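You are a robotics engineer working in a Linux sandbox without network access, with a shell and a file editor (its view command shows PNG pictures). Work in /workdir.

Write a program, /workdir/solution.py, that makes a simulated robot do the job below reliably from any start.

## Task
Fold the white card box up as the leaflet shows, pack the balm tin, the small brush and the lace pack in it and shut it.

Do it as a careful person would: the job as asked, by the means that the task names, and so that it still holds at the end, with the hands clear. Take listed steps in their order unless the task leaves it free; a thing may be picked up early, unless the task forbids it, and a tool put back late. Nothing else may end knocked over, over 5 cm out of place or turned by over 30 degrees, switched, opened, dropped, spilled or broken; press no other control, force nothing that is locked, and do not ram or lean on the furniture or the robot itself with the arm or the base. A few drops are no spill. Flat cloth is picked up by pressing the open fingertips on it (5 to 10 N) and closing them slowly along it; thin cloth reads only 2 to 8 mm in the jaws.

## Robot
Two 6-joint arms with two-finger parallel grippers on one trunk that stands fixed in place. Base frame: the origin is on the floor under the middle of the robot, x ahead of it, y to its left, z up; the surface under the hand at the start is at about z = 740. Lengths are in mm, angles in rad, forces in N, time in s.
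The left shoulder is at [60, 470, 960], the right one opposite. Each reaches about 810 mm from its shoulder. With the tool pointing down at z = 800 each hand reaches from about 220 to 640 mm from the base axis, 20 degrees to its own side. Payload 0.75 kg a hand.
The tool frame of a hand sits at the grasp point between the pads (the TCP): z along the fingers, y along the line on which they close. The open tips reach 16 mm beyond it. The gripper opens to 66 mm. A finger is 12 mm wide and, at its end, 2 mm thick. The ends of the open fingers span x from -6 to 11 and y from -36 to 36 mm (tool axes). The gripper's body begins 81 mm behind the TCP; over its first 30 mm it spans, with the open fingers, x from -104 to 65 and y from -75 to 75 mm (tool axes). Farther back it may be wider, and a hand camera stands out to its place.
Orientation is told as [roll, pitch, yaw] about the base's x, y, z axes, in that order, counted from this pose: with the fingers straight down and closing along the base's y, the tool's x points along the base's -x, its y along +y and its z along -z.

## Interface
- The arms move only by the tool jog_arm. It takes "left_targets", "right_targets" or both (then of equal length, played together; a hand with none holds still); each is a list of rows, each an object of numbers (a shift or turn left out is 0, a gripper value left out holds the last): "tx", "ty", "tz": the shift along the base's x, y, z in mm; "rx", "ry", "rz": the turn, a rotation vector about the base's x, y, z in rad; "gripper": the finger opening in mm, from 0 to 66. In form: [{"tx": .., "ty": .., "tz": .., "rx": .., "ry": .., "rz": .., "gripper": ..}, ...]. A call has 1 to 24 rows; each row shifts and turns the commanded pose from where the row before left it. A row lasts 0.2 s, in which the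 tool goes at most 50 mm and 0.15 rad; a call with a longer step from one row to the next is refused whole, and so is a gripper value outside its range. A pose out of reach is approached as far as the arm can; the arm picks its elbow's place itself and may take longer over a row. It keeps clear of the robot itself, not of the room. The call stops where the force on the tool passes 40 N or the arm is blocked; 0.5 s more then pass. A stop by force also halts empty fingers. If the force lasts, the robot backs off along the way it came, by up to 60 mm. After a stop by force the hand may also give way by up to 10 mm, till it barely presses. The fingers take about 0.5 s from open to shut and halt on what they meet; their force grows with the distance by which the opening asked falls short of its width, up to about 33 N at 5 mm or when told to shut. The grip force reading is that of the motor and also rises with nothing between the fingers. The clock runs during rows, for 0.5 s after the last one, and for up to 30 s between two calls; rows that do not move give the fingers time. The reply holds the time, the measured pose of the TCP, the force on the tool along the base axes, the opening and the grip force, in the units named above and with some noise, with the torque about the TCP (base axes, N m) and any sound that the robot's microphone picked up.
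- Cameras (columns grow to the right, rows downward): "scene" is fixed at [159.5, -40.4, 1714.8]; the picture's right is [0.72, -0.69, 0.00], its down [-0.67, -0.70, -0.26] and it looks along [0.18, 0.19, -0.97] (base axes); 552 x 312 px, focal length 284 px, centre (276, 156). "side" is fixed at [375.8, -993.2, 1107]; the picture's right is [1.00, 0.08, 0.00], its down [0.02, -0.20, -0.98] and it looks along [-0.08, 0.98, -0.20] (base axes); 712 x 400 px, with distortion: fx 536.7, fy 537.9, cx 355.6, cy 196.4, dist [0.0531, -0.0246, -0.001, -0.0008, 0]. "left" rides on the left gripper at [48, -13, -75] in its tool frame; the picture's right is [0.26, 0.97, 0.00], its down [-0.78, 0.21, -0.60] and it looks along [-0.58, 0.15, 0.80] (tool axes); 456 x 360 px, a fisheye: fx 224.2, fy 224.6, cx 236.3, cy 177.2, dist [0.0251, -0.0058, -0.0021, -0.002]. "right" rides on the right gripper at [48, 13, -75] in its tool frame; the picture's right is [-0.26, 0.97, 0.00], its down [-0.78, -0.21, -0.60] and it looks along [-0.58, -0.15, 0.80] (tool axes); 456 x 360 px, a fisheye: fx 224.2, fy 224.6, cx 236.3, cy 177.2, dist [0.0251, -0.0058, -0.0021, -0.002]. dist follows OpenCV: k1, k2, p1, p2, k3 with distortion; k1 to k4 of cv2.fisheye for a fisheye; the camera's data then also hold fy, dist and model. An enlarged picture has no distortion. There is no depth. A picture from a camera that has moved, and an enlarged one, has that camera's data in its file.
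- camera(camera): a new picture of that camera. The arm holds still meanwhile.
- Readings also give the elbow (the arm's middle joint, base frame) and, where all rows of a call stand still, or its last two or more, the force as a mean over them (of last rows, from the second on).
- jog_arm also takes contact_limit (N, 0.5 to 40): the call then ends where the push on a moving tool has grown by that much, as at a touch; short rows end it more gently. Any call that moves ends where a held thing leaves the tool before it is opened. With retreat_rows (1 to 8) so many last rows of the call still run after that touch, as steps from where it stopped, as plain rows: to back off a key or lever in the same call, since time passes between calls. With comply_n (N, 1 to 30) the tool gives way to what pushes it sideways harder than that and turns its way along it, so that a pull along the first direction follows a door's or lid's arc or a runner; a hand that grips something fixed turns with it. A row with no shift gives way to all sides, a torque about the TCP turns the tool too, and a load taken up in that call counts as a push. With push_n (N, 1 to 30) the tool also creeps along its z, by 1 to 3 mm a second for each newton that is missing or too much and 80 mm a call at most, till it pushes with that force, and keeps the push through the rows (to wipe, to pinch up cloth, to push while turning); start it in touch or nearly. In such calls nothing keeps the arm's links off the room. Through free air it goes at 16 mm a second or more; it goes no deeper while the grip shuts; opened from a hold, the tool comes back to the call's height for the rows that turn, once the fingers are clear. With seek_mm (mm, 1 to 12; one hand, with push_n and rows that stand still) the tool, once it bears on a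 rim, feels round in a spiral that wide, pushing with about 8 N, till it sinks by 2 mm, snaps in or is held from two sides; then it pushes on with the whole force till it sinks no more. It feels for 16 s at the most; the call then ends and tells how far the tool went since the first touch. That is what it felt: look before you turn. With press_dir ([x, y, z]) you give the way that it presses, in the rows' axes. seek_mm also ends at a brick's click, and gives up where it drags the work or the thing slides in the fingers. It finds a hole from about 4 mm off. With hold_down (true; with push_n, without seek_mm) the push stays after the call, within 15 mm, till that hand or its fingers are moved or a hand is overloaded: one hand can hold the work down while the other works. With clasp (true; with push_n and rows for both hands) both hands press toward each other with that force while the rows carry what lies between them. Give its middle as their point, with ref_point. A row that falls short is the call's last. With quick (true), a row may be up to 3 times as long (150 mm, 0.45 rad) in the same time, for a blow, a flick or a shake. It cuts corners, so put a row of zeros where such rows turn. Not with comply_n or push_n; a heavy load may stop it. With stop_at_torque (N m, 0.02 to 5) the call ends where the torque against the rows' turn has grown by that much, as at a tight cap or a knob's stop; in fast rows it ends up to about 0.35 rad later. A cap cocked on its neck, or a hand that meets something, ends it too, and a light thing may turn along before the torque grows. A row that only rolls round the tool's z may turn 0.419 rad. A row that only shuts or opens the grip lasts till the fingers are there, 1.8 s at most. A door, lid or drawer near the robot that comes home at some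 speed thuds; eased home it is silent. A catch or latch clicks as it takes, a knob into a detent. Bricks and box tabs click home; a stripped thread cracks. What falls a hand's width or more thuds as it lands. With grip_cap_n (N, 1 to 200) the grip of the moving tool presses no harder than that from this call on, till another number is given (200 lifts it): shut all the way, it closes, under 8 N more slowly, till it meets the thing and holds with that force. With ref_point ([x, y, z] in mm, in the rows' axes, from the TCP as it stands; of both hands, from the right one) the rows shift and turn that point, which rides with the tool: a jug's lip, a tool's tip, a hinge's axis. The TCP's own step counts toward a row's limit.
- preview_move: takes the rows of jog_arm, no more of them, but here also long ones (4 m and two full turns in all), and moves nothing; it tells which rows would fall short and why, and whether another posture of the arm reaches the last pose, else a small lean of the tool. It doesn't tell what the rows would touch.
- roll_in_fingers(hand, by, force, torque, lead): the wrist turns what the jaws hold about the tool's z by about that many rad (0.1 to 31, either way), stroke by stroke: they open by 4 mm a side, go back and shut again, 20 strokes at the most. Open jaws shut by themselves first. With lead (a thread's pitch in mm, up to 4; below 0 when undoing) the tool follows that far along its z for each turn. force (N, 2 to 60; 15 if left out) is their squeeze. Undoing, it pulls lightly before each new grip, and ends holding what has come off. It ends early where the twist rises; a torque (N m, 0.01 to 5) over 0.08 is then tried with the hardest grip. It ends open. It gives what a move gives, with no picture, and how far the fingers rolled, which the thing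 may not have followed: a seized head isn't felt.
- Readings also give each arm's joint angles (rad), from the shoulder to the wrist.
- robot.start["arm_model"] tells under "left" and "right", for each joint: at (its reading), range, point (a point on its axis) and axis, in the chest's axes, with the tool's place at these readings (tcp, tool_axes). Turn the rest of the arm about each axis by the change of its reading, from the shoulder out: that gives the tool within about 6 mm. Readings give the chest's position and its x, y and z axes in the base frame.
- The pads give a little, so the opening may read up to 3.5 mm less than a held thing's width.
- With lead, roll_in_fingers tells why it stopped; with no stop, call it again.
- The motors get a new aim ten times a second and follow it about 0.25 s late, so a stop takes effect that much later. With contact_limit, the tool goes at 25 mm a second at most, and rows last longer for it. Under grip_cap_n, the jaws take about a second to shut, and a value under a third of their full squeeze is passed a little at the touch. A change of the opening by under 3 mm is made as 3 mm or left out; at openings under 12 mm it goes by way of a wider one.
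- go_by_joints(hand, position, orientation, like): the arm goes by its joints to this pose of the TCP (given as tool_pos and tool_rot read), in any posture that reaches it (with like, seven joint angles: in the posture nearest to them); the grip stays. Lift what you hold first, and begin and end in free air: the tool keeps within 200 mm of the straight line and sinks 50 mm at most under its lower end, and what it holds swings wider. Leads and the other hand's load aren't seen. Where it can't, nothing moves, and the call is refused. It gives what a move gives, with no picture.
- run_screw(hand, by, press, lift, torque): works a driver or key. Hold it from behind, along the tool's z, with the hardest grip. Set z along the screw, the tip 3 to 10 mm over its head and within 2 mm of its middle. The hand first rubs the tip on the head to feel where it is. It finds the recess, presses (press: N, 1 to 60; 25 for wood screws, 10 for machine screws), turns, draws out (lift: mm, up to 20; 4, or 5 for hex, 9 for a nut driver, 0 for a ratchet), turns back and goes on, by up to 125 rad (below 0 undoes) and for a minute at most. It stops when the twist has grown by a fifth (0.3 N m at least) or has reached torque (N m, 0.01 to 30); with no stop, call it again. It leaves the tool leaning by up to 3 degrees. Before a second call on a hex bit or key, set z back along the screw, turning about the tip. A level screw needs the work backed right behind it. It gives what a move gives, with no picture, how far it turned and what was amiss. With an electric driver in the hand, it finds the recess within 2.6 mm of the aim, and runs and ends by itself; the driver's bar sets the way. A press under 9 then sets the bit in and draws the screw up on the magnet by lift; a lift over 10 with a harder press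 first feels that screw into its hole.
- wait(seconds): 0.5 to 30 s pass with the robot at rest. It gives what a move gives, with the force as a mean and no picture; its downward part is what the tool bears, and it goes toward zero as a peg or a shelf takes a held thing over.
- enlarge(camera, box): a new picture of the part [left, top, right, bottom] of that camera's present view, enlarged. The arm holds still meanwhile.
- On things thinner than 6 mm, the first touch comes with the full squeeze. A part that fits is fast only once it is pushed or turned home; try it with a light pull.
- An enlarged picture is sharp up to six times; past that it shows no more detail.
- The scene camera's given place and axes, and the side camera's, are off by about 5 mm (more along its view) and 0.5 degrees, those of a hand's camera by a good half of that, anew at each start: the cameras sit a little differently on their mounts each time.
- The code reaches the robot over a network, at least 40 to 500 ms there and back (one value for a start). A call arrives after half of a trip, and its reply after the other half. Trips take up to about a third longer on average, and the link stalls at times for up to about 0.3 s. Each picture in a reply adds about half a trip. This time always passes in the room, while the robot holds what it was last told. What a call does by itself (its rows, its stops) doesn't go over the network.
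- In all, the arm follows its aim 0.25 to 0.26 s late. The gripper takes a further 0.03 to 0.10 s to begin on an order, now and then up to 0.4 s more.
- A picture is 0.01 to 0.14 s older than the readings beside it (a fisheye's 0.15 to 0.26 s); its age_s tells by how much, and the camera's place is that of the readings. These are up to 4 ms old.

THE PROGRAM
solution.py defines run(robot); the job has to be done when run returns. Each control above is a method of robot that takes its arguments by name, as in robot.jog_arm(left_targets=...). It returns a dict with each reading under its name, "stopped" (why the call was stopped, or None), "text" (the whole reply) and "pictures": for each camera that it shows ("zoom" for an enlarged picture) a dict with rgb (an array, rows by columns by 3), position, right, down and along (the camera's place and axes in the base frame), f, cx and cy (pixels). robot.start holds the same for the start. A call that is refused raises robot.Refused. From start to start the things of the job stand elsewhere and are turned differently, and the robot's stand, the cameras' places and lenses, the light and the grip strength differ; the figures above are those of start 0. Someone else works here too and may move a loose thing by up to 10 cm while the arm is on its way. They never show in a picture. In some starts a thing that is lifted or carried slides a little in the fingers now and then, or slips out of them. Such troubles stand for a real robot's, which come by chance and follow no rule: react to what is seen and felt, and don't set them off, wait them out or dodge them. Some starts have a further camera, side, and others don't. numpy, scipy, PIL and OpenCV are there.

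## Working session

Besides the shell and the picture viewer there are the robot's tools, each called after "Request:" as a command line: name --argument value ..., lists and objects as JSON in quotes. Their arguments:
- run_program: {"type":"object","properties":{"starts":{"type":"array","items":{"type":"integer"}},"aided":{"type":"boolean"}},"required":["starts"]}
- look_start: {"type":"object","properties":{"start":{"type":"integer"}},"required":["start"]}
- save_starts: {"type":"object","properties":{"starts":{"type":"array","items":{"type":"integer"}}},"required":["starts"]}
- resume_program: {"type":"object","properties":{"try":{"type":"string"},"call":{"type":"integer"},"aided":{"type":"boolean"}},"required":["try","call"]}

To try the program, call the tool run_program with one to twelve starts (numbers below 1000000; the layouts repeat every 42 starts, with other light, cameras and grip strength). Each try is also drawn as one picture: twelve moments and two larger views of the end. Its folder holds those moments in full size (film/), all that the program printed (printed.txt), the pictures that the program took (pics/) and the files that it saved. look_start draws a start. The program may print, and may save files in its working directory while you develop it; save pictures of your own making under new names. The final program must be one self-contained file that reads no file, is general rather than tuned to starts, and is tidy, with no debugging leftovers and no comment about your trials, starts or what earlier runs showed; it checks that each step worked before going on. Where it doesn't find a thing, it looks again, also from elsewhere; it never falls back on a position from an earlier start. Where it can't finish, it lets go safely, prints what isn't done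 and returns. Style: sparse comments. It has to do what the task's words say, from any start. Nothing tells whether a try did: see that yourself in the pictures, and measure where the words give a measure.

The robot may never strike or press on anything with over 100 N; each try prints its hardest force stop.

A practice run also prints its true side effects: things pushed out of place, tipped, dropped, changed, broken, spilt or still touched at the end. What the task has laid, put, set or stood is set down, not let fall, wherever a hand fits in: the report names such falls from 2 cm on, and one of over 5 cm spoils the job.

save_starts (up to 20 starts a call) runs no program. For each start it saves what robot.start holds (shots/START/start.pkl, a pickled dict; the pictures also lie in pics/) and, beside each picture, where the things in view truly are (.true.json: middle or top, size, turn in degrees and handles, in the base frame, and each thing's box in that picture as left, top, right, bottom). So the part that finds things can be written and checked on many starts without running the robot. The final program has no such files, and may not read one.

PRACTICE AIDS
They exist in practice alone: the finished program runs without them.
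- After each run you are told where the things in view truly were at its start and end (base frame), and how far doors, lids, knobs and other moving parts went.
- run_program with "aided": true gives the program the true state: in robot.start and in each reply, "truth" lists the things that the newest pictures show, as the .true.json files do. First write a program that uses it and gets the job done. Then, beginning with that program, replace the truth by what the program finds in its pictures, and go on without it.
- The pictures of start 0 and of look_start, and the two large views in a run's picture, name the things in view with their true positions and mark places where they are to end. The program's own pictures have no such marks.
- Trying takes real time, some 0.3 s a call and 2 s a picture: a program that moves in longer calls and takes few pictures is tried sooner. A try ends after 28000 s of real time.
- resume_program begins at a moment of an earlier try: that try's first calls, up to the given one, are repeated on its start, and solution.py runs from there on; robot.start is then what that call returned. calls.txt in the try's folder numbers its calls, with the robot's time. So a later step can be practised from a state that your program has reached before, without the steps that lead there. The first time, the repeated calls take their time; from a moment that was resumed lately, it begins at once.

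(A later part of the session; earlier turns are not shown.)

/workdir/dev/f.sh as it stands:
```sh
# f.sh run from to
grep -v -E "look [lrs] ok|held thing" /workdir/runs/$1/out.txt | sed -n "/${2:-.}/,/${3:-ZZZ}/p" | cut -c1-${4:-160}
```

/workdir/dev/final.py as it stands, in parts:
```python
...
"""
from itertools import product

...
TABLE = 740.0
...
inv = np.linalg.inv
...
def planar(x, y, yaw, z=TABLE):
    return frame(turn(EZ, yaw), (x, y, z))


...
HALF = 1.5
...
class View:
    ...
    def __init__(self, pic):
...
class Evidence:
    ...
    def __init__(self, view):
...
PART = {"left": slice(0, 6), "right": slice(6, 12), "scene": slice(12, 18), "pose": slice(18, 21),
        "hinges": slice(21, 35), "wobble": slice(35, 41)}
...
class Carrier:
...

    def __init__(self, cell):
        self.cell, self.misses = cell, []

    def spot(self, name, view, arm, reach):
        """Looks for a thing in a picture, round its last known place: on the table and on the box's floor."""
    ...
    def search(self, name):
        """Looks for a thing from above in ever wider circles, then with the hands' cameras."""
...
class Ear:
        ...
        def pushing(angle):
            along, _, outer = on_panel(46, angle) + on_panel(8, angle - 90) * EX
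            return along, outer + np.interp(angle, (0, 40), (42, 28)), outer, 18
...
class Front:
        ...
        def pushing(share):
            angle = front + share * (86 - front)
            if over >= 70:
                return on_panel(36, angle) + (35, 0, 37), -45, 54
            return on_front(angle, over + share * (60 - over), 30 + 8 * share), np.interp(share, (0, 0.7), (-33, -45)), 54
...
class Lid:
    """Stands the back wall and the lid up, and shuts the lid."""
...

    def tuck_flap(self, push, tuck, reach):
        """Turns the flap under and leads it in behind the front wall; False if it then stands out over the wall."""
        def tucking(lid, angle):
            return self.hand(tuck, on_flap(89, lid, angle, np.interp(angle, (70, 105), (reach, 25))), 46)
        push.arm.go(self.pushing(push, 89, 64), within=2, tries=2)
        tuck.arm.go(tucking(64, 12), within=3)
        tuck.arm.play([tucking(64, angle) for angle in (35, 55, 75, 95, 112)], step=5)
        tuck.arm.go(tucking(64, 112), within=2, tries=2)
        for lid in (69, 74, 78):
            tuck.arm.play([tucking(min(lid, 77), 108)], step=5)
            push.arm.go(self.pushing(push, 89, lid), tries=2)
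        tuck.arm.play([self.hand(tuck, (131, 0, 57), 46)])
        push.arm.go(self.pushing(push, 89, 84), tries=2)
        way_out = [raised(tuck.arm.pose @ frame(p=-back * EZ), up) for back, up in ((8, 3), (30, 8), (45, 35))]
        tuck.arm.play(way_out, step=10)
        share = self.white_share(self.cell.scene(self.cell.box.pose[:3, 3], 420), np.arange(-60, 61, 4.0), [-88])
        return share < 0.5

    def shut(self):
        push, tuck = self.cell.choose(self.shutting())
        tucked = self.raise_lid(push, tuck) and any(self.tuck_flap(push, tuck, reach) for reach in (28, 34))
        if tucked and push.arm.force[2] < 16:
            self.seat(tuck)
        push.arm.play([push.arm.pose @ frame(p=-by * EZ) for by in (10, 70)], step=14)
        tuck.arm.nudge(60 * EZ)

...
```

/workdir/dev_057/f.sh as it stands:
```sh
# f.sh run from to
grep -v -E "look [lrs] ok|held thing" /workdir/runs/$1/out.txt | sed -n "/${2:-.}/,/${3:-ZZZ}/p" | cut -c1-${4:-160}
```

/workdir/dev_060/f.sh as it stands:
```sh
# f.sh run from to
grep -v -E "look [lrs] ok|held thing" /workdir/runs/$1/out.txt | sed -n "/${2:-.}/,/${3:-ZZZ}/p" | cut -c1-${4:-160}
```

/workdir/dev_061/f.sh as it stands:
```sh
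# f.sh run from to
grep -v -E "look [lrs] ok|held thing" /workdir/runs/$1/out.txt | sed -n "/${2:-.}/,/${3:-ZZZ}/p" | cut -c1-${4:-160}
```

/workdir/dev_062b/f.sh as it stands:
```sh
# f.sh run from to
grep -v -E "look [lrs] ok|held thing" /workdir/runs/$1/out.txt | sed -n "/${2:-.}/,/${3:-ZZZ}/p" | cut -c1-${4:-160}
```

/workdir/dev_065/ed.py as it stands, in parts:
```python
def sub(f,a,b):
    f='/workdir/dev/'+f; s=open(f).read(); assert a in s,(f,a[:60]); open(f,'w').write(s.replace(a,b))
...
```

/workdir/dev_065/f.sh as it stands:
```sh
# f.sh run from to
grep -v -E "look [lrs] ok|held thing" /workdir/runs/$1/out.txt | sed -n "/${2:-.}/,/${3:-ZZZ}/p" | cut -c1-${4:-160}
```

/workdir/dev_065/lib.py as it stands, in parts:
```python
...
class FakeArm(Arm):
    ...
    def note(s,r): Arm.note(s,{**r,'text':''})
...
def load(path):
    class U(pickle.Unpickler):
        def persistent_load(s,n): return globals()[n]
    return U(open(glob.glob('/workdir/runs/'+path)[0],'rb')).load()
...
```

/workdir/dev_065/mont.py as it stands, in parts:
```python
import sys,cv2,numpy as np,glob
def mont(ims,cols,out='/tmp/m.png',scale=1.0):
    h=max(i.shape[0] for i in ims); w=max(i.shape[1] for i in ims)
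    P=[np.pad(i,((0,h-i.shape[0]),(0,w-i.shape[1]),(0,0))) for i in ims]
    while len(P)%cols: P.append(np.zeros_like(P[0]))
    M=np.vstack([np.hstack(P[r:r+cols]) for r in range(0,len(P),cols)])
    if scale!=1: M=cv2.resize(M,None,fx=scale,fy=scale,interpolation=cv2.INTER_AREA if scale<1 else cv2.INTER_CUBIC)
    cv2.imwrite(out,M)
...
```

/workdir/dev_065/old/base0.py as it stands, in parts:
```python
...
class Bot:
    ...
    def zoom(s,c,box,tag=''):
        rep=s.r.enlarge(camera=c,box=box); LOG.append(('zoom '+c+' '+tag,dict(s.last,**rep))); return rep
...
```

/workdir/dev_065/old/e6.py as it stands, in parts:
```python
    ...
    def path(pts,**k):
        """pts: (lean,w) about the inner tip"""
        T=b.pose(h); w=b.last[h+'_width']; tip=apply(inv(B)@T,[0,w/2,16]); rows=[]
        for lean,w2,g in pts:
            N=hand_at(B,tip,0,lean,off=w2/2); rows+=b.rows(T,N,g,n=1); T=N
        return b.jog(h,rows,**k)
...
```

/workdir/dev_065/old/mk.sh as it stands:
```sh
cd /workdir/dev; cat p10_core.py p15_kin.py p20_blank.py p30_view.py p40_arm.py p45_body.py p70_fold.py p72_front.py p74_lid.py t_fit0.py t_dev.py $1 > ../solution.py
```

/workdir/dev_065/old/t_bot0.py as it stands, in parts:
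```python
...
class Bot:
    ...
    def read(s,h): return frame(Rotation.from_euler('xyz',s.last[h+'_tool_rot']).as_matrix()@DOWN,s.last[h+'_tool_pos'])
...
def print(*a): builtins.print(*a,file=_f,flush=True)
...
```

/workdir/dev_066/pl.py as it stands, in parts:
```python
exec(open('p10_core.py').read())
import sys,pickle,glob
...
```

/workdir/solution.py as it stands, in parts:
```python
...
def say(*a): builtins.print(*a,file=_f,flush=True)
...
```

```bash
cd /workdir/dev; sh f.sh 067_start133 "MARK stood" ZZZ 190
```

```text
MARK stood 1587
#1608 #1631 bring r True dz -2
#1590 #1633 carry small brush True (array([-23., -26.,  12.]), 0, 0) |  | 369 -12 741 -2 0
#1655 #1678 bring r True dz -1
#1640 #1680 carry lace pack True (array([-29.,  23.,  10.]), 180, 0) |  | 369 -13 741 -2 0
#1699 #1727 bring r True dz -2
#1686 #1729 carry balm tin True (array([47., 10., 12.]), 53, 0) |  | 365 -17 741 -3 0
MARK packed 1736
#1736 #1769 raise_lid  True | top=77 inner=102 back=90 lid=47 bearL=90 | 365 -17 741 -3 0
#1769 TUCK 28 pitch/flip 0 1 0 1
#1771 l tip [12.5 -4.7 52.1] bel [16.7 -1.  52.1] w55 F [-2.   4.6  5.9] b90 l56 f64 crease [111.6 122.1] edge [146.4 101.6]
#1773 r tip [141.   -5.7 125.8] bel [145.2  -1.4 125.8] w0 F [-3.6 -3.7  2.3] b90 l57 f64 crease [112.1 121.3] edge [146.7 100.5]
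#1775 r tip [139.2  -3.5 118.8] bel [143.4   0.7 118.8] w0 F [-4.1 -3.6  2.5] b90 l57 f64 crease [112.5 120.8] edge [147.   99.8]
#1777 r tip [120.5  -1.4  85.4] bel [124.6   2.8  85.4] w0 F [-4.2 -6.4  3.2] b90 l59 f104 crease [115.3 116.2] edge [126.5  77.4]
#1779 r tip [118.3  -2.1  84.4] bel [122.5   2.1  84.4] w0 F [-4.1 -6.3  2.8] b90 l59 f108 crease [115.4 116. ] edge [123.9  76.5]
#1781 r tip [117.   -3.1  83.9] bel [121.2   1.   83.9] w0 F [-4.4 -6.7  3. ] b90 l59 f110 crease [115.5 115.8] edge [122.3  76. ]
#1783 r tip [117.2  -4.1  77.6] bel [121.4   0.1  77.6] w0 F [ 0.5 -3.5  3.4] b90 l60 f112 crease [115.6 115.6] edge [121.1  75.6]
#1785 l tip [12.9 -6.  48.1] bel [17.1 -2.4 48.1] w55 F [-4.1  4.9  5. ] b89 l66 f111 crease [119.2 106.1] edge [122.3  65.9]
#1787 l tip [13.8 -5.2 48.6] bel [18.  -1.5 48.6] w54 F [-4.7  7.5  5.2] b89 l65 f111 crease [119.1 107. ] edge [122.5  66.7]
#1789 r tip [120.4  -5.8  65. ] bel [124.6  -1.6  65. ] w0 F [ 0.8 -1.3  3.1] b90 l64 f108 crease [119.4 107.8] edge [125.2  67.8]
#1791 l tip [14.1 -4.9 49. ] bel [20.3 -0.1 49. ] w55 F [-3.3  6.9  7.4] b90 l64 f108 crease [120.6 106.1] edge [125.6  66.1]
#1793 l tip [14.2 -4.7 49.2] bel [20.3  0.1 49.2] w55 F [-5.   5.6  6.4] b90 l64 f108 crease [120.7 105.9] edge [125.8  65.9]
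#1795 r tip [120.8  -5.8  57.3] bel [126.9  -0.6  57.3] w0 F [-0.8 -1.9  3.2] b90 l66 f105 crease [121. 104.] edge [127.4  64.2]
#1797 l tip [14.8 -4.2 48.9] bel [20.9  0.6 48.9] w55 F [-6.5  8.9  7.3] b90 l66 f105 crease [122. 103.] edge [128.  63.]
#1799 l tip [14.8 -4.  48.7] bel [20.9  0.8 48.7] w55 F [-4.9  5.7  9.2] b90 l66 f105 crease [122.2 102.6] edge [128.4  62.6]
#1801 r tip [125.5  -5.5  53.9] bel [131.6  -0.2  53.9] w0 F [ 2.7  1.  -0.5] b90 l67 f100 crease [123.2  99.8] edge [131.8  60.3]
#1803 l tip [14.5 -4.7 48.2] bel [22.5  2.2 48.2] w55 F [-7.9 11.4 17.3] b90 l68 f100 crease [123.7  98.9] edge [132.4  59.5]
#1805 l tip [14.7 -4.4 47.8] bel [22.7  2.5 47.8] w56 F [-5.9  7.8 18.7] b90 l68 f100 crease [124.5  97. ] edge [132.6  57.4]
#1807 r tip [151.6 -11.2 115.9] bel [159.6  -3.7 115.9] w0 F [ 4.8  4.4 -4.3] b88 l85 f50 crease [130.2  65. ] edge [159.5  37.2]
#1769 #1808 tuck_flap  False | back=88 lid=85 flap=50 | 368 -21 741 -3 0
#1808 TUCK 34 pitch/flip 0 1 0 1
#1810 l tip [13.8 -5.6 35.7] bel [16.2 -6.  35.7] w55 F [ 4.4 -5.6 -2.1] b87 l86 f50 crease [129.1  66.8] edge [159.   39.7]
#1812 l tip [ 7.6 -5.4 49.1] bel [14.6 -0.5 49.1] w55 F [ 4.9 -4.6 -3.8] b84 l67 f50 crease [111.2 113.1] edge [148.9  98.6]
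#1814 r tip [145.7  -5.3 120.7] bel [152.8  -2.2 120.7] w0 F [-0.4 -2.  -0.6] b84 l67 f50 crease [110.9 113.7] edge [148.6  99.3]
#1816 r tip [142.6  -1.3 124.7] bel [149.7   1.8 124.7] w0 F [-1.7 -2.4 -0.1] b84 l66 f50 crease [110.4 114.5] edge [148.3 100.4]
#1818 r tip [142.7  -1.8 121. ] bel [149.8   1.4 121. ] w0 F [-3.4 -3.6  1.4] b84 l66 f50 crease [110.1 115.1] edge [148.  101.2]
#1820 r tip [117.5  -5.1  82. ] bel [125.5   0.5  82. ] w0 F [-2.7 -5.   2.1] b83 l62 f94 crease [103.1 124.6] edge [123.9  90. ]
#1822 r tip [113.3  -4.9  83.7] bel [122.3   0.8  83.7] w0 F [-4.1 -7.3  1.8] b83 l61 f98 crease [100.9 127.4] edge [120.4  92. ]
#1824 r tip [110.4  -5.   80.3] bel [119.3   0.7  80.3] w0 F [ 1.5 -1.6  3.8] b82 l62 f100 crease [100.8 127. ] edge [118.8  90.9]
#1826 l tip [ 5.6 -5.2 53.4] bel [14.5  1.9 53.4] w55 F [-1.   6.1  4.5] b84 l60 f101 crease [103.9 125.5] edge [120.4  88.7]
#1828 l tip [ 8.2 -4.5 54.1] bel [18.2  2.6 54.1] w54 F [-4.4  8.8  6.3] b87 l57 f105 crease [105.9 126.5] edge [120.1  88.6]
#1830 r tip [115.3  -4.7  65.4] bel [125.3   0.   65.4] w0 F [ 0.4 -0.2  3.1] b84 l65 f98 crease [109.  117.3] edge [125.   80.3]
#1832 l tip [12.  -5.9 52.5] bel [23.   0.2 52.5] w55 F [-6.3  8.   7. ] b87 l65 f96 crease [113.6 113.1] edge [129.1  75.8]
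#1834 l tip [12.7 -6.3 52.4] bel [23.7  0.8 52.4] w55 F [-0.2  3.2  9.4] b87 l64 f97 crease [114.1 113.1] edge [129.1  75.6]
#1836 r tip [119.3  -5.5  56.7] bel [130.2   0.2  56.7] w0 F [-2.9 -6.   1.7] b86 l67 f97 crease [115.  109.8] edge [129.1  71.9]
#1838 l tip [11.4 -6.6 50.5] bel [22.4  0.5 50.5] w56 F [-5.9  7.4 15.6] b85 l69 f95 crease [115.2 107.4] edge [129.8  69.8]
#1840 l tip [11.2 -6.4 50.3] bel [22.1  0.7 50.3] w56 F [-5.4  7.  16.5] b84 l70 f94 crease [115.1 106.6] edge [129.9  69. ]
#1842 r tip [119.8  -5.   53.6] bel [130.7   0.7  53.6] w0 F [ 3.2 -2.1 -4. ] b84 l70 f95 crease [115.1 106.5] edge [129.6  68.9]
#1844 l tip [12.9 -6.2 51.1] bel [23.8  0.9 51.1] w56 F [-9.7  9.5 23.8] b87 l67 f97 crease [118.  105.9] edge [130.9  67.6]
#1846 l tip [13.5 -5.4 50.8] bel [24.5  1.6 50.8] w56 F [-10.7  11.5  31.1] b88 l67 f97 crease [118.6 105.7] edge [131.3  67.3]
#1848 r tip [152.9  -9.7 119.6] bel [155.8  -5.9 119.6] w0 F [ 3.7  4.1 -4.4] b87 l93 f-37 crease [130.8  48.6] edge [163.   72.9]
#1808 #1849 tuck_flap  False | lid=93 flap=-37 sideL=89 wingL=94 | 366 -16 741 -4 0
#1856 look s BAD 153/312 err 3 -20 2 lid 18/53?9 flap 60/-6?10 fearR 80/90?1 fearL 80/90?1
#1851 #1856 angle_seen  16.349164327894727 | back=77 lid=53 flap=-6 sideR=89 | 360 8 741 -5 0
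END front=90 top=77 inner=102 back=77 lid=53 flap=-6 sideR=89 fearR=90 bearR=89 wingR=88 sideL=89 fearL=90 bearL=89 wingL=94 | 360 8 741 -5 0 [-28.   21.6  10.5] [-21.5 -30.   11.5] [47.4  9
```

```bash
cd /workdir/runs; python3 - <<'E'
import glob,re,pickle,os,sys
import numpy as np
for d in sorted(glob.glob('06[1-7]_start*')+glob.glob('05[89]_start*')+glob.glob('060_start*')):
    if not os.path.exists(d+'/out.txt'): continue
    t=open(d+'/out.txt').read()
    L=[l for l in t.split('\n') if re.search(r'raise_lid|tuck_flap',l)]
    s=''
    for l in L:
        g=lambda k:(re.search(k+r'=(-?\d+)',l) or [0,'-'])[1]
        s+=(' R' if 'raise' in l else ' T')+('+' if 'True' in l else '!')+f"{g('back')}/{g('lid')}/{g('flap')}"
    if s: print(d[:3],d[9:],s)
E
```

```text
062 42  R+90/51/- T+-/90/90
062 52  R+90/51/- T+88/83/94
062 54  R+91/53/- T+-/85/94
062 56  R+91/49/- T+89/78/96 R+83/58/- T+87/79/94
062 59  R+90/48/- T+-/78/97
062 66  R+90/50/- T+87/91/89
062 68  R+90/52/- T+87/85/92
062 75  R+90/53/- T+-/80/96
062 76  R+90/50/- T+87/86/92
062 79  R+90/54/- T+-/81/96
062 80  R+90/48/- T+87/92/88
065 43  R+-/53/62 T+88/85/92
065 44  R!70/14/- R+-/53/- T+87/84/92
065 45  R!68/15/62 R+-/52/- T+-/82/96
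065 47  R!72/13/- R+-/50/- T+87/87/91
065 48  R+-/55/56 T+-/82/96
065 53  R+-/50/- T+87/85/92
065 58  R!66/15/61 R+-/54/- T+87/88/91
065 62  R!66/13/- R+-/48/- T+88/83/93
065 64  R+-/54/63 T+87/85/92
065 77  R+-/53/62 T+88/84/94
065 78  R!67/12/- R+-/50/- T+88/94/85
065 81  R!81/20/- R+-/51/- T+87/85/92
067 133  R+90/47/- T!88/85/50 T!-/93/-37
```

```bash
cd /workdir/runs/067_start133/pics; python3 - <<'E'
import cv2, numpy as np, glob, os
fs = sorted(glob.glob('*zoom.png'), key=lambda f:int(f.split('_')[0]))
fs=fs[-46:]
print(fs)
sel=[fs[i] for i in (2,4,5,7,9,12,15,17,18,19,20,21)]
ims=[]
for f in sel:
    im=cv2.imread(f); h,w=im.shape[:2]
    im=cv2.resize(im,(450,int(450*h/w))); cv2.putText(im,f,(5,18),0,0.55,(0,255,255),2); ims.append(cv2.resize(im,(450,253)))
cv2.imwrite('/tmp/m.png',np.vstack([np.hstack(ims[i:i+3]) for i in range(0,len(ims),3)]))
E
cd /workdir/dev; cat lib.py | head -40; cat d64.py
```

```text
['1805_zoom.png', '1806_zoom.png', '1807_zoom.png', '1843_zoom.png', '1845_zoom.png', '1847_zoom.png', '1849_zoom.png', '1851_zoom.png', '1853_zoom.png', '1855_zoom.png', '1857_zoom.png', '1859_zoom.png', '1861_zoom.png', '1863_zoom.png', '1865_zoom.png', '1867_zoom.png', '1869_zoom.png', '1871_zoom.png', '1873_zoom.png', '1875_zoom.png', '1877_zoom.png', '1879_zoom.png', '1880_zoom.png', '1882_zoom.png', '1884_zoom.png', '1886_zoom.png', '1888_zoom.png', '1890_zoom.png', '1892_zoom.png', '1894_zoom.png', '1896_zoom.png', '1898_zoom.png', '1900_zoom.png', '1902_zoom.png', '1904_zoom.png', '1906_zoom.png', '1908_zoom.png', '1910_zoom.png', '1912_zoom.png', '1914_zoom.png', '1916_zoom.png', '1918_zoom.png', '1920_zoom.png', '1921_zoom.png', '1928_zoom.png', '1930_zoom.png']
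import glob,pickle,sys,time,json,os
os.makedirs('/tmp/w',exist_ok=True); sys.path.insert(0,'/workdir/dev'); os.chdir('/tmp/w')
for f in sorted(glob.glob('/workdir/dev/p[0-9]*.py'))+['/workdir/dev/t_dev.py','/workdir/dev/t_draw.py']: exec(compile(open(f).read(),f,'exec'))
from mont import mont
say=print; Tracker.update=_update
class FakeArm(Arm):
    def __init__(s,hand,offsets=np.zeros(6)): s.hand=hand; s.clicks=0; s.offsets=offsets
    def note(s,r): Arm.note(s,{**r,'text':''})
FL,FR=FakeArm('left'),FakeArm('right')
def truth(s):
    T={}
    for f in glob.glob(f'/workdir/shots/{s}/pics/*.true.json'):
        for t in json.load(open(f))['things']: T[t['name']]=t
    return T
def load(path):
    class U(pickle.Unpickler):
        def persistent_load(s,n): return globals()[n]
    return U(open(glob.glob('/workdir/runs/'+path)[0],'rb')).load()
def fmt(T): return '(%.0f %.0f %.0f)'%(*T[:2,3],yaw_of(T))
exec(open('/workdir/dev/lib.py').read())
L=pickle.load(open(glob.glob('/workdir/runs/'+sys.argv[1])[0]+'/log.pkl','rb')); names=sys.argv[4:]
for i in range(int(sys.argv[2]),int(sys.argv[3])+1):
    n,r=L[i]; k=r['kw']
    h='left' if 'left_targets' in k or k.get('camera')=='left' else 'right' if 'right_targets' in k or k.get('camera')=='right' else None
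    T={t['name']:t for t in r.get('truth') or []}
    th=[(np.round(T[x]['centre']).astype(int).tolist(),round(T[x]['yaw']),round(T[x]['tilt'])) for x in names if x in T]
    if h is None or h+'_tool_pos' not in r: print(i,n,k.get('camera',''),*th); continue
    rows=k.get(h+'_targets'); a=FakeArm(h); a.note(r)
    d=np.sum([[x.get(c,0) for c in ('tx','ty','tz')] for x in rows or [{}]],0)
    print(i,h[0],len(rows or []),d.round(0),'->',a.pose[:3,3].round(0),'z',a.pose[:3,2].round(2)*10,'y',a.pose[:3,1].round(1),'w%.1f g%.0f'%(a.width,a.squeeze),a.force.round(0),(r['stopped'] or '')[26:50],*th)
```

View /tmp/m.png

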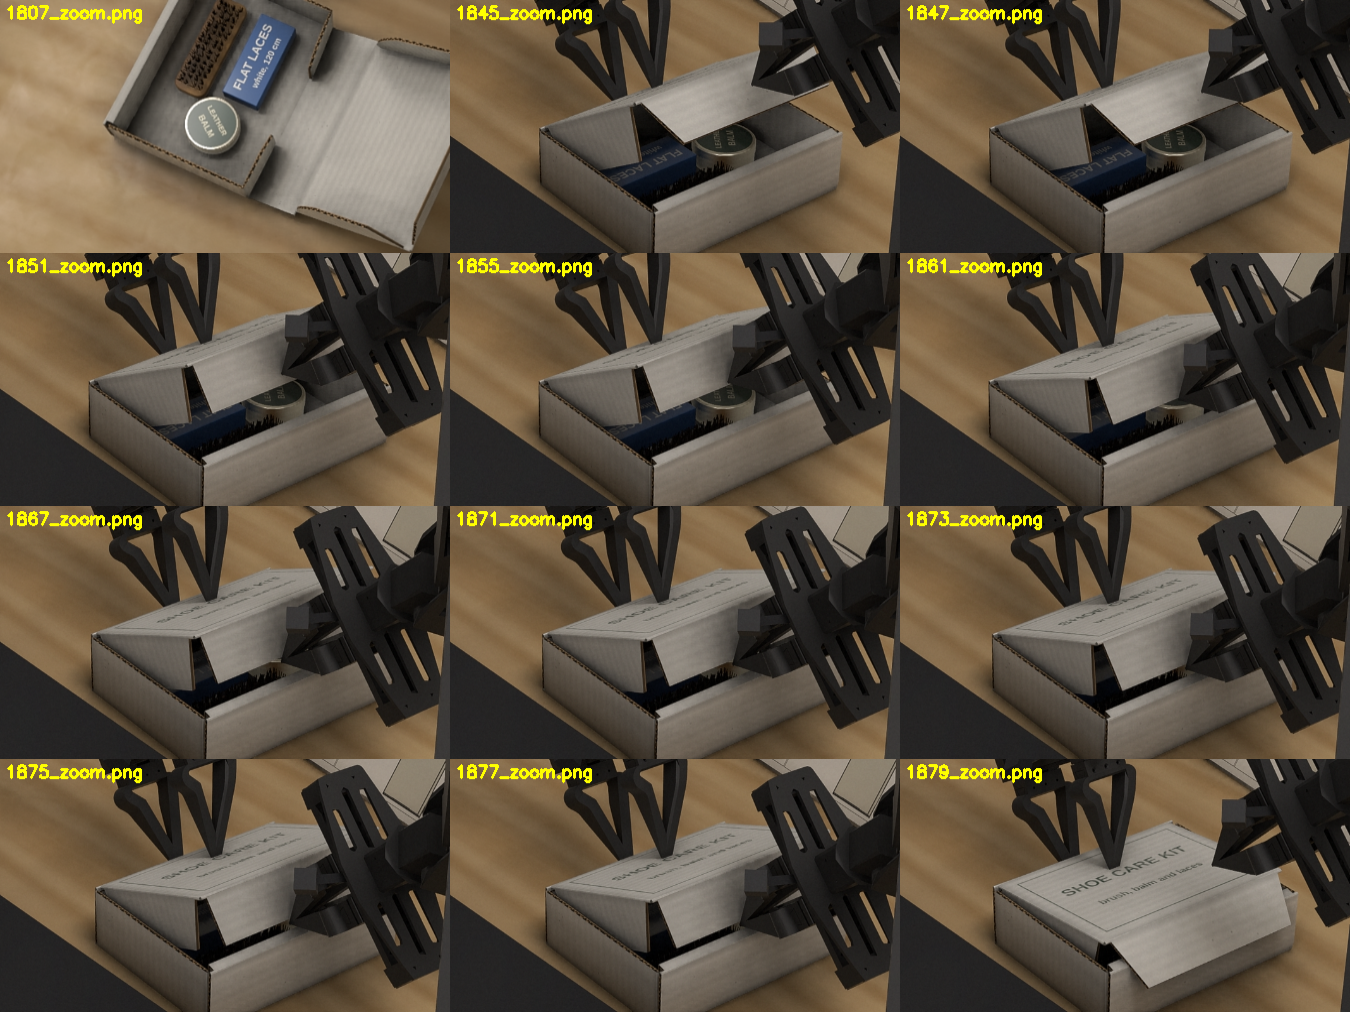

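```bash
cd /workdir/dev; cat > d67.py <<'E'
exec(open('/workdir/dev/lib.py').read())
import re
for d in sorted(glob.glob('/workdir/runs/06[257]_start*')):
    t=open(d+'/out.txt').read()
    m=re.findall(r'#(\d+) #(\d+) tuck_flap',t)
    if not m: continue
    a,b=map(int,m[0]); L=pickle.load(open(d+'/log.pkl','rb'))
    fit=[r['fit'][1] for n,r in L[:a+1] if 'fit' in r][-1]; B=planar(*fit[PART['pose']],TABLE+HALF); K=inv(B@Lid.CREASE)
    out=''
    seq=[(i,r) for i,(n,r) in enumerate(L[:b+1]) if i>a and n=='jog_arm']
    prev=None
    for j,(i,r) in enumerate(seq):
        h='left' if 'left_targets' in r['kw'] else 'right'
        if j+1<len(seq) and (h+'_targets') in seq[j+1][1]['kw']: continue
        arm=FakeArm(h,fit[PART[h]]); arm.note(r); p=(K@arm.pose)[:3,3]; A=r['true']['ang']
        out+=f" {h[0]}{A['lid']:.0f}/{A['flap']:.0f}"+(f"[{arm.force[2]:.0f}]" if h=='left' else '')
    e=inv(L[a][1]['true']['pose'])@B
    print(d[-11:].replace('_start',' '),'e%.0f'%e[1,3],out)
E
timeout 200 python3 d67.py
```

```text
062 42 e-0  l59/64[3] r60/116 l62/117[6] r63/107 l64/107[9] r67/107 l68/106[10] r68/106 l68/106[20] r90/90
062 52 e1  l58/64[5] r61/116 l64/118[7] r68/111 l69/113[5] r72/111 l73/112[7] r73/108 l79/107[7] r83/94
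062 54 e4  l61/63[5] r63/118 l65/120[7] r68/112 l70/113[6] r74/109 l75/111[6] r75/110 l81/106[8] r85/94
062 56 e-1  l59/65[6] r61/113 l64/113[6] r65/106 l65/106[10] r68/106 l68/106[13] r69/102 l78/97[14] r78/96
062 59 e6  l57/61[5] r61/115 l66/117[5] r68/112 l69/112[3] r70/109 l73/109[3] r74/106 l77/104[6] r78/97
062 66 e4  l56/63[5] r61/120 l63/120[5] r63/112 l64/111[9] r68/108 l68/109[12] r69/106 l85/104[9] r91/89
062 68 e1  l58/64[6] r64/121 l64/124[6] r68/120 l69/119[8] r74/111 l77/110[6] r78/105 l83/102[5] r85/92
062 75 e-1  l59/63[6] r61/113 l64/116[7] r66/110 l69/110[6] r70/107 l73/108[6] r74/106 l79/102[7] r80/96
062 76 e3  l58/65[4] r61/120 l64/122[5] r67/115 l68/115[7] r69/112 l75/110[6] r76/105 l86/92[5] r86/92
062 79 e-1  l59/65[5] r62/116 l64/117[6] r67/107 l70/109[5] r72/107 l73/106[6] r74/105 l80/101[6] r81/96
062 80 e4  l54/64[6] r59/115 l62/115[6] r63/110 l65/109[9] r67/109 l67/109[11] r68/106 l69/108[19] r92/88
065 43 e6  l59/62[5] r62/121 l65/125[7] r67/114 l70/113[6] r73/106 l78/105[5] r79/104 l84/101[6] r85/92
065 44 e1  l59/64[4] r62/113 l72/111[2] r72/107 l72/110[0] r73/106 l75/107[1] r75/105 l83/97[1] r84/92
065 45 e3  l61/62[5] r64/120 l66/123[7] r67/114 l70/114[6] r72/111 l75/111[8] r76/105 l80/104[7] r82/96
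065 47 e7  l58/65[5] r61/118 l64/120[7] r65/112 l68/112[6] r69/107 l69/108[12] r69/106 l86/97[5] r87/91
065 48 e-1  l62/56[4] r63/118 l64/119[8] r67/109 l71/111[6] r72/108 l73/109[6] r74/105 l80/103[7] r82/96
065 53 e-1  l61/65[5] r62/117 l64/118[5] r64/113 l68/113[6] r70/110 l71/109[5] r73/105 l85/92[4] r85/92
065 58 e-4  l62/61[6] r65/116 l65/117[6] r68/113 l70/115[6] r71/111 l74/110[5] r76/104 l88/91[5] r88/91
065 62 e8  l55/64[6] r59/120 l65/121[5] r66/114 l68/113[6] r70/112 l74/110[4] r75/106 l80/104[8] r83/93
065 64 e-1  l58/63[4] r61/122 l63/124[6] r65/118 l68/119[7] r73/114 l74/112[6] r75/105 l84/99[6] r85/92
065 77 e-4  l59/62[6] r61/116 l65/123[9] r69/117 l69/117[7] r71/114 l72/116[9] r74/110 l80/108[8] r84/94
065 78 e8  l49/64[5] r57/118 l58/116[8] r62/108 l62/107[10] r68/106 l67/106[14] r68/104 l89/97[11] r94/85
065 81 e6  l58/62[5] r61/119 l68/123[2] r70/115 l72/117[3] r73/112 l74/112[4] r75/105 l85/92[5] r85/92
67 133 e4  l56/64[6] r60/112 l65/111[5] r64/108 l64/108[6] r66/105 l66/105[9] r67/100 l68/100[19] r85/51
```

```bash
cd /workdir/dev; python3 - <<'E'
exec(open('/workdir/dev/ed.py').read())
f='p74_lid.py'
sub(f,'''    def __init__(self, cell):
        self.cell = cell

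    def local(self, move, at, lean''','''    def __init__(self, cell):
        self.cell, self.leads = cell, cycle((4, 7))

    def local(self, move, at, lean''')
sub(f,'''    def tuck_flap(self, push, tuck, reach):
        """Turns the flap under and leads it in behind the front wall; False if it then stands out over the wall."""
''','''    def tuck_flap(self, push, tuck, lead):
        """Turns the flap under and guides it in behind the front wall; False if it then stands out over the wall.

        The pusher leads by some degrees, so that the other finger stays on the flap's face and off its edge.
        """
''')
sub(f,'(reach, 25)','(28, 25)')
sub(f,'self.pushing(push, 89, 64), within','self.pushing(push, 89, 64 + lead / 2), within')
sub(f,'self.pushing(push, 89, lid), tries','self.pushing(push, 89, lid + lead), tries')
sub(f,'self.pushing(push, 89, 84), tries','self.pushing(push, 89, 81 + lead), tries')
sub(f,'any(self.tuck_flap(push, tuck, reach) for reach in (28, 34))','self.tuck_flap(push, tuck, next(self.leads))')
sub('p10_core.py','from itertools import product','from itertools import cycle, product')
E
python3 mkf.py; python3 chk.py final.py; python3 -m py_compile final.py; awk 'length>130' final.py; diff ../solution_066.py final.py; grep -n "cycle" final.py; sed -n 137,160p final.py
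cat > d68.py <<'E'
exec(open('/workdir/dev/lib.py').read())
import re
for d in sorted(glob.glob('/workdir/runs/06[257]_start*')):
    t=open(d+'/out.txt').read(); m=re.findall(r'#(\d+) #(\d+) tuck_flap',t)
    if not m: continue
    a,b=map(int,m[0]); L=pickle.load(open(d+'/log.pkl','rb'))
    A=[r['true']['ang'] for n,r in L[a:b]]; k=int(np.argmax([x['flap'] for x in A]))
    print(d[-11:].replace('_start',' '),'max flap %.0f at lid %.0f back %.0f wings %.0f %.0f'%tuple(A[k][n] for n in('flap','lid','back','wingL','wingR')), 'end wings %.0f %.0f'%(A[-1]['wingL'],A[-1]['wingR']))
E
timeout 100 python3 d68.py
```

```text
unused top ['run']
unused methods []
unused attrs set()
[]
blank runs []
5c5
< from itertools import product
---
> from itertools import cycle, product
1898c1898
<         self.cell = cell
---
>         self.cell, self.leads = cell, cycle((4, 7))
2050,2051c2050,2054
<     def tuck_flap(self, push, tuck, reach):
<         """Turns the flap under and leads it in behind the front wall; False if it then stands out over the wall."""
---
>     def tuck_flap(self, push, tuck, lead):
>         """Turns the flap under and guides it in behind the front wall; False if it then stands out over the wall.
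> 
>         The pusher leads by some degrees, so that the other finger stays on the flap's face and off its edge.
>         """
2053,2054c2056,2057
<             return self.hand(tuck, on_flap(89, lid, angle, np.interp(angle, (70, 105), (reach, 25))), 46)
<         push.arm.go(self.pushing(push, 89, 64), within=2, tries=2)
---
>             return self.hand(tuck, on_flap(89, lid, angle, np.interp(angle, (70, 105), (28, 25))), 46)
>         push.arm.go(self.pushing(push, 89, 64 + lead / 2), within=2, tries=2)
2060c2063
<             push.arm.go(self.pushing(push, 89, lid), tries=2)
---
>             push.arm.go(self.pushing(push, 89, lid + lead), tries=2)
2062c2065
<         push.arm.go(self.pushing(push, 89, 84), tries=2)
---
>         push.arm.go(self.pushing(push, 89, 81 + lead), tries=2)
2070c2073
<         tucked = self.raise_lid(push, tuck) and any(self.tuck_flap(push, tuck, reach) for reach in (28, 34))
---
>         tucked = self.raise_lid(push, tuck) and self.tuck_flap(push, tuck, next(self.leads))
5:from itertools import cycle, product
1898:        self.cell, self.leads = cell, cycle((4, 7))
# The blank in its own frame: origin in the middle of the floor panel, lid toward +y, z up.
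HALF = 1.5


def mirrored(half):
    return half + [(-x, y) for x, y in half[::-1]]


def blank_panels():
    """name: (parent, point on the crease, crease axis, outline)"""
    panels = {
        "floor": (None, (0, 0), (1, 0), mirrored([(91.5, -71.5), (91.5, 71.5)])),
        "front": ("floor", (0, -71.5), (-1, 0), mirrored([(93.5, -120.5), (93.5, -71.5)])),
        "top": ("front", (0, -120.5), (-1, 0), mirrored([(89.5, -127.4), (89.5, -120.5)])),
        "inner": ("top", (0, -127.4), (-1, 0), mirrored(
            [(33, -175), (35, -177.7), (66.3, -177.7), (68.3, -175), (86.5, -175), (89.5, -127.4)])),
        "back": ("floor", (0, 71.5), (1, 0), mirrored([(92, 71.5), (92, 120.6)])),
        "lid": ("back", (0, 120.6), (1, 0), mirrored([(87.2, 120.6), (87.2, 253.6)])),
        "flap": ("lid", (0, 253.6), (1, 0), mirrored([(81.5, 253.6), (71, 294)])),
    }
    for tag, s in (("R", 1), ("L", -1)):
        def side(pts):
            return [(s * x, y) for x, y in pts[::s]]
        panels["side" + tag] = ("floor", (91.5 * s, 0), (0, -s),
062 42 max flap 117 at lid 62 back 90 wings 95 91 end wings 95 91
062 52 max flap 118 at lid 64 back 90 wings 95 92 end wings 95 92
062 54 max flap 120 at lid 65 back 90 wings 96 88 end wings 95 88
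062 56 max flap 113 at lid 64 back 90 wings 94 94 end wings 94 94
062 59 max flap 117 at lid 66 back 90 wings 94 89 end wings 94 89
062 66 max flap 121 at lid 63 back 90 wings 94 88 end wings 94 88
062 68 max flap 124 at lid 64 back 90 wings 94 87 end wings 94 88
062 75 max flap 116 at lid 64 back 90 wings 97 87 end wings 97 88
062 76 max flap 122 at lid 64 back 90 wings 95 90 end wings 95 90
062 79 max flap 117 at lid 64 back 90 wings 96 92 end wings 96 92
062 80 max flap 116 at lid 59 back 90 wings 94 91 end wings 94 91
065 43 max flap 125 at lid 65 back 90 wings 95 88 end wings 95 88
065 44 max flap 113 at lid 62 back 89 wings 93 93 end wings 93 93
065 45 max flap 123 at lid 66 back 90 wings 94 92 end wings 94 92
065 47 max flap 120 at lid 64 back 90 wings 95 93 end wings 94 92
065 48 max flap 119 at lid 64 back 90 wings 95 91 end wings 95 91
065 53 max flap 118 at lid 63 back 90 wings 93 90 end wings 93 90
065 58 max flap 117 at lid 65 back 90 wings 96 91 end wings 96 91
065 62 max flap 122 at lid 64 back 90 wings 96 93 end wings 96 93
065 64 max flap 124 at lid 63 back 90 wings 94 89 end wings 94 89
065 77 max flap 123 at lid 65 back 90 wings 92 94 end wings 92 94
065 78 max flap 118 at lid 57 back 90 wings 93 91 end wings 93 91
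065 81 max flap 123 at lid 68 back 89 wings 96 88 end wings 96 88
67 133 max flap 112 at lid 60 back 90 wings 95 88 end wings 94 88
```

```bash
cd /workdir/dev; cp final.py ../solution.py; cmp final.py ../solution.py && grep -c "pickle\|DEV\|say(" ../solution.py; tail -4 ../solution.py
```

```text
0


def run(robot):
    work(Job(robot), STEPS)
```

Request:
run_program --starts '[133,136,137,138,139,140,141,142,143,144,145,146]' --aided false

```text
start 133: the program ran to its end; ended at 2788 s after 2051 calls; force stops 7, the hardest at 51 N; side effects: none; picture: runs/068_start133/film.png
truly, at the start (base frame, mm): white card box middle [449.0, 195.0, 741.0], turned 36.0 degrees; balm tin middle [445.0, -172.0, 750.0], turned 89.0 degrees; white card box inside top [448.0, 196.0, 743.0], turned 36.0 degrees; small brush middle [483.0, -71.0, 750.0], turned 123.0 degrees; lace pack middle [332.0, -185.0, 749.0], turned -142.0 degrees; blue cream dauber middle [320.0, -285.0, 769.0], turned -90.0 degrees; black cream dauber middle [395.0, -285.0, 769.0], turned -90.0 degrees; white cream dauber middle [470.0, -285.0, 769.0], turned -90.0 degrees; white card box left front ear middle [413.0, 48.0, 741.0], turned to -0.0 degrees (shut 90.0, open 0.0); brown cream jar middle [320.0, -355.0, 760.0], turned -90.0 degrees; white cream jar middle [395.0, -355.0, 760.0], turned -90.0 degrees; white card box left back ear middle [299.0, 204.0, 741.0], turned to 0.0 degrees (shut 90.0, open 0.0); white card box left side middle [356.0, 126.0, 741.0], turned to 0.0 degrees (shut 90.0, open 0.0); brown cream dauber middle [545.0, -285.0, 769.0], turned -90.0 degrees; black cream jar middle [470.0, -355.0, 760.0], turned -90.0 degrees; white card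 box left lid wing middle [252.0, 286.0, 741.0], turned to 0.0 degrees (shut 90.0, open 0.0)
truly, at the end (base frame, mm): white card box middle [378.0, -24.0, 741.0], turned -5.0 degrees; balm tin middle [431.0, -13.0, 753.0], turned 8.0 degrees; white card box inside top [378.0, -22.0, 743.0], turned -5.0 degrees; small brush middle [346.0, -51.0, 753.0], turned 1.0 degrees; lace pack middle [352.0, -7.0, 752.0], turned 4.0 degrees; brown cream jar middle [320.0, -355.0, 760.0], turned -90.0 degrees; white cream jar middle [395.0, -355.0, 760.0], turned -90.0 degrees; blue cream dauber middle [320.0, -285.0, 769.0], turned -90.0 degrees; black cream dauber middle [395.0, -285.0, 769.0], turned -90.0 degrees; black cream jar middle [470.0, -355.0, 760.0], turned -90.0 degrees; white cream dauber middle [470.0, -285.0, 769.0], turned -90.0 degrees
truly, parts that move: white card box left front ear turns from 90 (shut) to 0 (open) degrees: -0 at the start, -16.2 to 169.2 on the way, 87.7 at the end; white card box left back ear turns from 90 (shut) to 0 (open) degrees: 0 at the start, -16.1 to 165.1 on the way, 86.2 at the end; white card box left side turns from 90 (shut) to 0 (open) degrees: 0 at the start, 0 to 142 on the way, 64.7 at the end; white card box left lid wing turns from 90 (shut) to 0 (open) degrees: 0 at the start, 0 to 169.6 on the way, 41.2 at the end; white card box lid flap turns from 90 (shut) to 0 (open) degrees: 0 at the start, 0 to 125.4 on the way, 35 at the end; white card box inner wall turns from 90 (shut) to 0 (open) degrees: -0 at the start, -0 to 127.7 on the way, 75 at the end; white card box lid turns from 90 (shut) to 0 (open) degrees: -0 at the start, -0.2 to 126.2 on the way, 78.6 at the end; white card box right lid wing turns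 from 90 (shut) to 0 (open) degrees: 0 at the start, 0 to 166.6 on the way, 40.8 at the end
Stopped: the lid doesn't stay shut. Not done: shut the box.

start 136: the program ran to its end; ended at 2616 s after 1684 calls; force stops 4, the hardest at 41 N; side effects: none; picture: runs/068_start136/film.png
truly, at the start (base frame, mm): white card box middle [387.0, 174.0, 741.0], turned 35.0 degrees; balm tin middle [462.0, -94.0, 750.0], turned -35.0 degrees; white card box inside top [387.0, 175.0, 743.0], turned 35.0 degrees; small brush middle [313.0, -167.0, 750.0], turned 164.0 degrees; lace pack middle [619.0, -117.0, 749.0], turned -173.0 degrees; black cream dauber middle [395.0, -285.0, 769.0], turned -90.0 degrees; blue cream dauber middle [320.0, -285.0, 769.0], turned -90.0 degrees; white cream dauber middle [470.0, -285.0, 769.0], turned -90.0 degrees; white card box left front ear middle [349.0, 27.0, 741.0], turned to -0.0 degrees (shut 90.0, open 0.0); white card box left side middle [293.0, 107.0, 741.0], turned to -0.0 degrees (shut 90.0, open 0.0); brown cream dauber middle [545.0, -285.0, 769.0], turned -90.0 degrees; white cream jar middle [395.0, -355.0, 760.0], turned -90.0 degrees; white card box inner wall middle [475.0, 50.0, 741.0], turned to 0.0 degrees (shut 90.0, open 0.0); brown cream jar middle [320.0, -355.0, 760.0], turned -90.0 degrees; black cream jar middle [470.0, -355.0, 760.0], turned -90.0 degrees; white card box left back ear middle [238.0, 185.0, 741.0], turned to 0.0 degrees (shut 90.0, open 0.0)
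truly, at the end (base frame, mm): white card box middle [374.0, -11.0, 741.0], turned -1.0 degrees; balm tin middle [424.0, 2.0, 753.0], turned -18.0 degrees; white card box inside top [374.0, -10.0, 743.0], turned -1.0 degrees; small brush middle [348.0, -37.0, 753.0], turned 0.0 degrees; lace pack middle [344.0, 12.0, 752.0], turned -177.0 degrees; brown cream jar middle [320.0, -355.0, 760.0], turned -90.0 degrees; white cream jar middle [395.0, -355.0, 760.0], turned -90.0 degrees; blue cream dauber middle [320.0, -285.0, 769.0], turned -90.0 degrees; black cream dauber middle [395.0, -285.0, 769.0], turned -90.0 degrees; black cream jar middle [470.0, -355.0, 760.0], turned -90.0 degrees; white cream dauber middle [470.0, -285.0, 769.0], turned -90.0 degrees
truly, parts that move: white card box left front ear turns from 90 (shut) to 0 (open) degrees: -0 at the start, -11 to 168.2 on the way, 89.6 at the end; white card box left side turns from 90 (shut) to 0 (open) degrees: -0 at the start, -0 to 139.9 on the way, 89.3 at the end; white card box inner wall turns from 90 (shut) to 0 (open) degrees: 0 at the start, -4.1 to 123.4 on the way, 104 at the end; white card box left back ear turns from 90 (shut) to 0 (open) degrees: 0 at the start, -11 to 168.3 on the way, 89.7 at the end; white card box wall top turns from 90 (shut) to 0 (open) degrees: 0 at the start, -3.2 to 79.5 on the way, 74.9 at the end; white card box front wall turns from 90 (shut) to 0 (open) degrees: -0 at the start, -0.3 to 93.2 on the way, 89.6 at the end; white card box lid flap turns from 90 (shut) to 0 (open) degrees: 0 at the start, 0 to 127.4 on the way, 89.1 at the end; white card box right lid wing turns from 90 (shut) to 0 (open) degrees: 0 at the start, -0.1 to 165.2 on the way, 91.6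 at the end
The box is folded, packed and shut.

start 137: the program ran to its end; ended at 2799 s after 1777 calls; force stops 8, the hardest at 70 N; side effects: none; picture: runs/068_start137/film.png
truly, at the start (base frame, mm): white card box middle [395.0, 175.0, 741.0], turned 20.0 degrees; balm tin middle [304.0, -85.0, 750.0], turned 143.0 degrees; white card box inside top [395.0, 177.0, 743.0], turned 20.0 degrees; small brush middle [410.0, -126.0, 750.0], turned -70.0 degrees; lace pack middle [602.0, -130.0, 749.0], turned 176.0 degrees; white card box front wall middle [428.0, 85.0, 741.0], turned to -0.0 degrees (shut 90.0, open 0.0); white card box left side middle [286.0, 136.0, 741.0], turned to 0.0 degrees (shut 90.0, open 0.0); white card box back wall middle [362.0, 266.0, 741.0], turned to -0.0 degrees (shut 90.0, open 0.0); white card box wall top middle [438.0, 59.0, 741.0], turned to -0.0 degrees (shut 90.0, open 0.0); white card box right side middle [504.0, 215.0, 741.0], turned to 0.0 degrees (shut 90.0, open 0.0); white card box left front ear middle [319.0, 44.0, 741.0], turned to -0.0 degrees (shut 90.0, open 0.0); white card box left back ear middle [254.0, 226.0, 741.0], turned to 0.0 degrees (shut 90.0, open 0.0); white card box inner wall middle [447.0, 33.0, 741.0], turned to 0.0 degrees (shut 90.0, open 0.0); white card box right front ear middle [538.0, 123.0, 741.0], turned to -0.0 degrees (shut 90.0, open 0.0); white card box right back ear middle [472.0, 305.0, 741.0], turned to 0.0 degrees (shut 90.0, open 0.0); blue cream dauber middle [320.0, -285.0, 769.0], turned -90.0 degrees
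truly, at the end (base frame, mm): white card box middle [313.0, -15.0, 741.0], turned -10.0 degrees; balm tin middle [362.0, -15.0, 753.0], turned -3.0 degrees; white card box inside top [313.0, -13.0, 743.0], turned -10.0 degrees; small brush middle [285.0, -33.0, 753.0], turned 173.0 degrees; lace pack middle [283.0, 4.0, 752.0], turned -4.0 degrees; brown cream jar middle [320.0, -355.0, 760.0], turned -90.0 degrees; white cream jar middle [395.0, -355.0, 760.0], turned -90.0 degrees; blue cream dauber middle [320.0, -285.0, 769.0], turned -90.0 degrees; black cream dauber middle [395.0, -285.0, 769.0], turned -90.0 degrees; black cream jar middle [470.0, -355.0, 760.0], turned -90.0 degrees; white cream dauber middle [470.0, -285.0, 769.0], turned -90.0 degrees
truly, parts that move: white card box front wall turns from 90 (shut) to 0 (open) degrees: -0 at the start, -0.2 to 92.7 on the way, 36.9 at the end; white card box left side turns from 90 (shut) to 0 (open) degrees: 0 at the start, 0 to 142.2 on the way, 77.9 at the end; white card box back wall turns from 90 (shut) to 0 (open) degrees: -0 at the start, -1.1 to 98.8 on the way, 55.7 at the end; white card box wall top turns from 90 (shut) to 0 (open) degrees: -0 at the start, -2.6 to 75.3 on the way, 42.5 at the end; white card box right side turns from 90 (shut) to 0 (open) degrees: 0 at the start, 0 to 138.5 on the way, 76.2 at the end; white card box left front ear turns from 90 (shut) to 0 (open) degrees: -0 at the start, -16.4 to 167.8 on the way, 91 at the end; white card box left back ear turns from 90 (shut) to 0 (open) degrees: 0 at the start, -16.4 to 168.1 on the way, 90.1 at the end; white card box inner wall turns from 90 (shut) to 0 (open) degrees: 0 at the start, -3.2 to 126.3 on the way, 74.9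 at the end
Stopped: the lid doesn't stay shut. Not done: shut the box.

start 138: the program ran to its end; ended at 2054 s after 1821 calls; force stops 9, the hardest at 46 N; side effects: none; picture: runs/068_start138/film.png
truly, at the start (base frame, mm): white card box middle [392.0, 300.0, 741.0], turned -7.0 degrees; balm tin middle [303.0, -1.0, 750.0], turned -113.0 degrees; white card box inside top [392.0, 302.0, 743.0], turned -7.0 degrees; small brush middle [383.0, -189.0, 750.0], turned -138.0 degrees; lace pack middle [504.0, -46.0, 749.0], turned 39.0 degrees; white card box back wall middle [404.0, 395.0, 741.0], turned to -0.0 degrees (shut 90.0, open 0.0); white card box left side middle [277.0, 313.0, 741.0], turned to 0.0 degrees (shut 90.0, open 0.0); white card box front wall middle [381.0, 204.0, 741.0], turned to -0.0 degrees (shut 90.0, open 0.0); white card box left back ear middle [288.0, 409.0, 741.0], turned to 0.0 degrees (shut 90.0, open 0.0); white card box right side middle [508.0, 286.0, 741.0], turned to 0.0 degrees (shut 90.0, open 0.0); white card box wall top middle [378.0, 177.0, 741.0], turned to -0.0 degrees (shut 90.0, open 0.0); white card box right back ear middle [519.0, 381.0, 741.0], turned to 0.0 degrees (shut 90.0, open 0.0); white card box left front ear middle [266.0, 217.0, 741.0], turned to -0.0 degrees (shut 90.0, open 0.0); white card box lid middle [414.0, 486.0, 741.0], turned to 0.0 degrees (shut 90.0, open 0.0); white card box inner wall middle [374.0, 149.0, 741.0], turned to 0.0 degrees (shut 90.0, open 0.0); white card box right front ear middle [496.0, 189.0, 741.0], turned to -0.0 degrees (shut 90.0, open 0.0)
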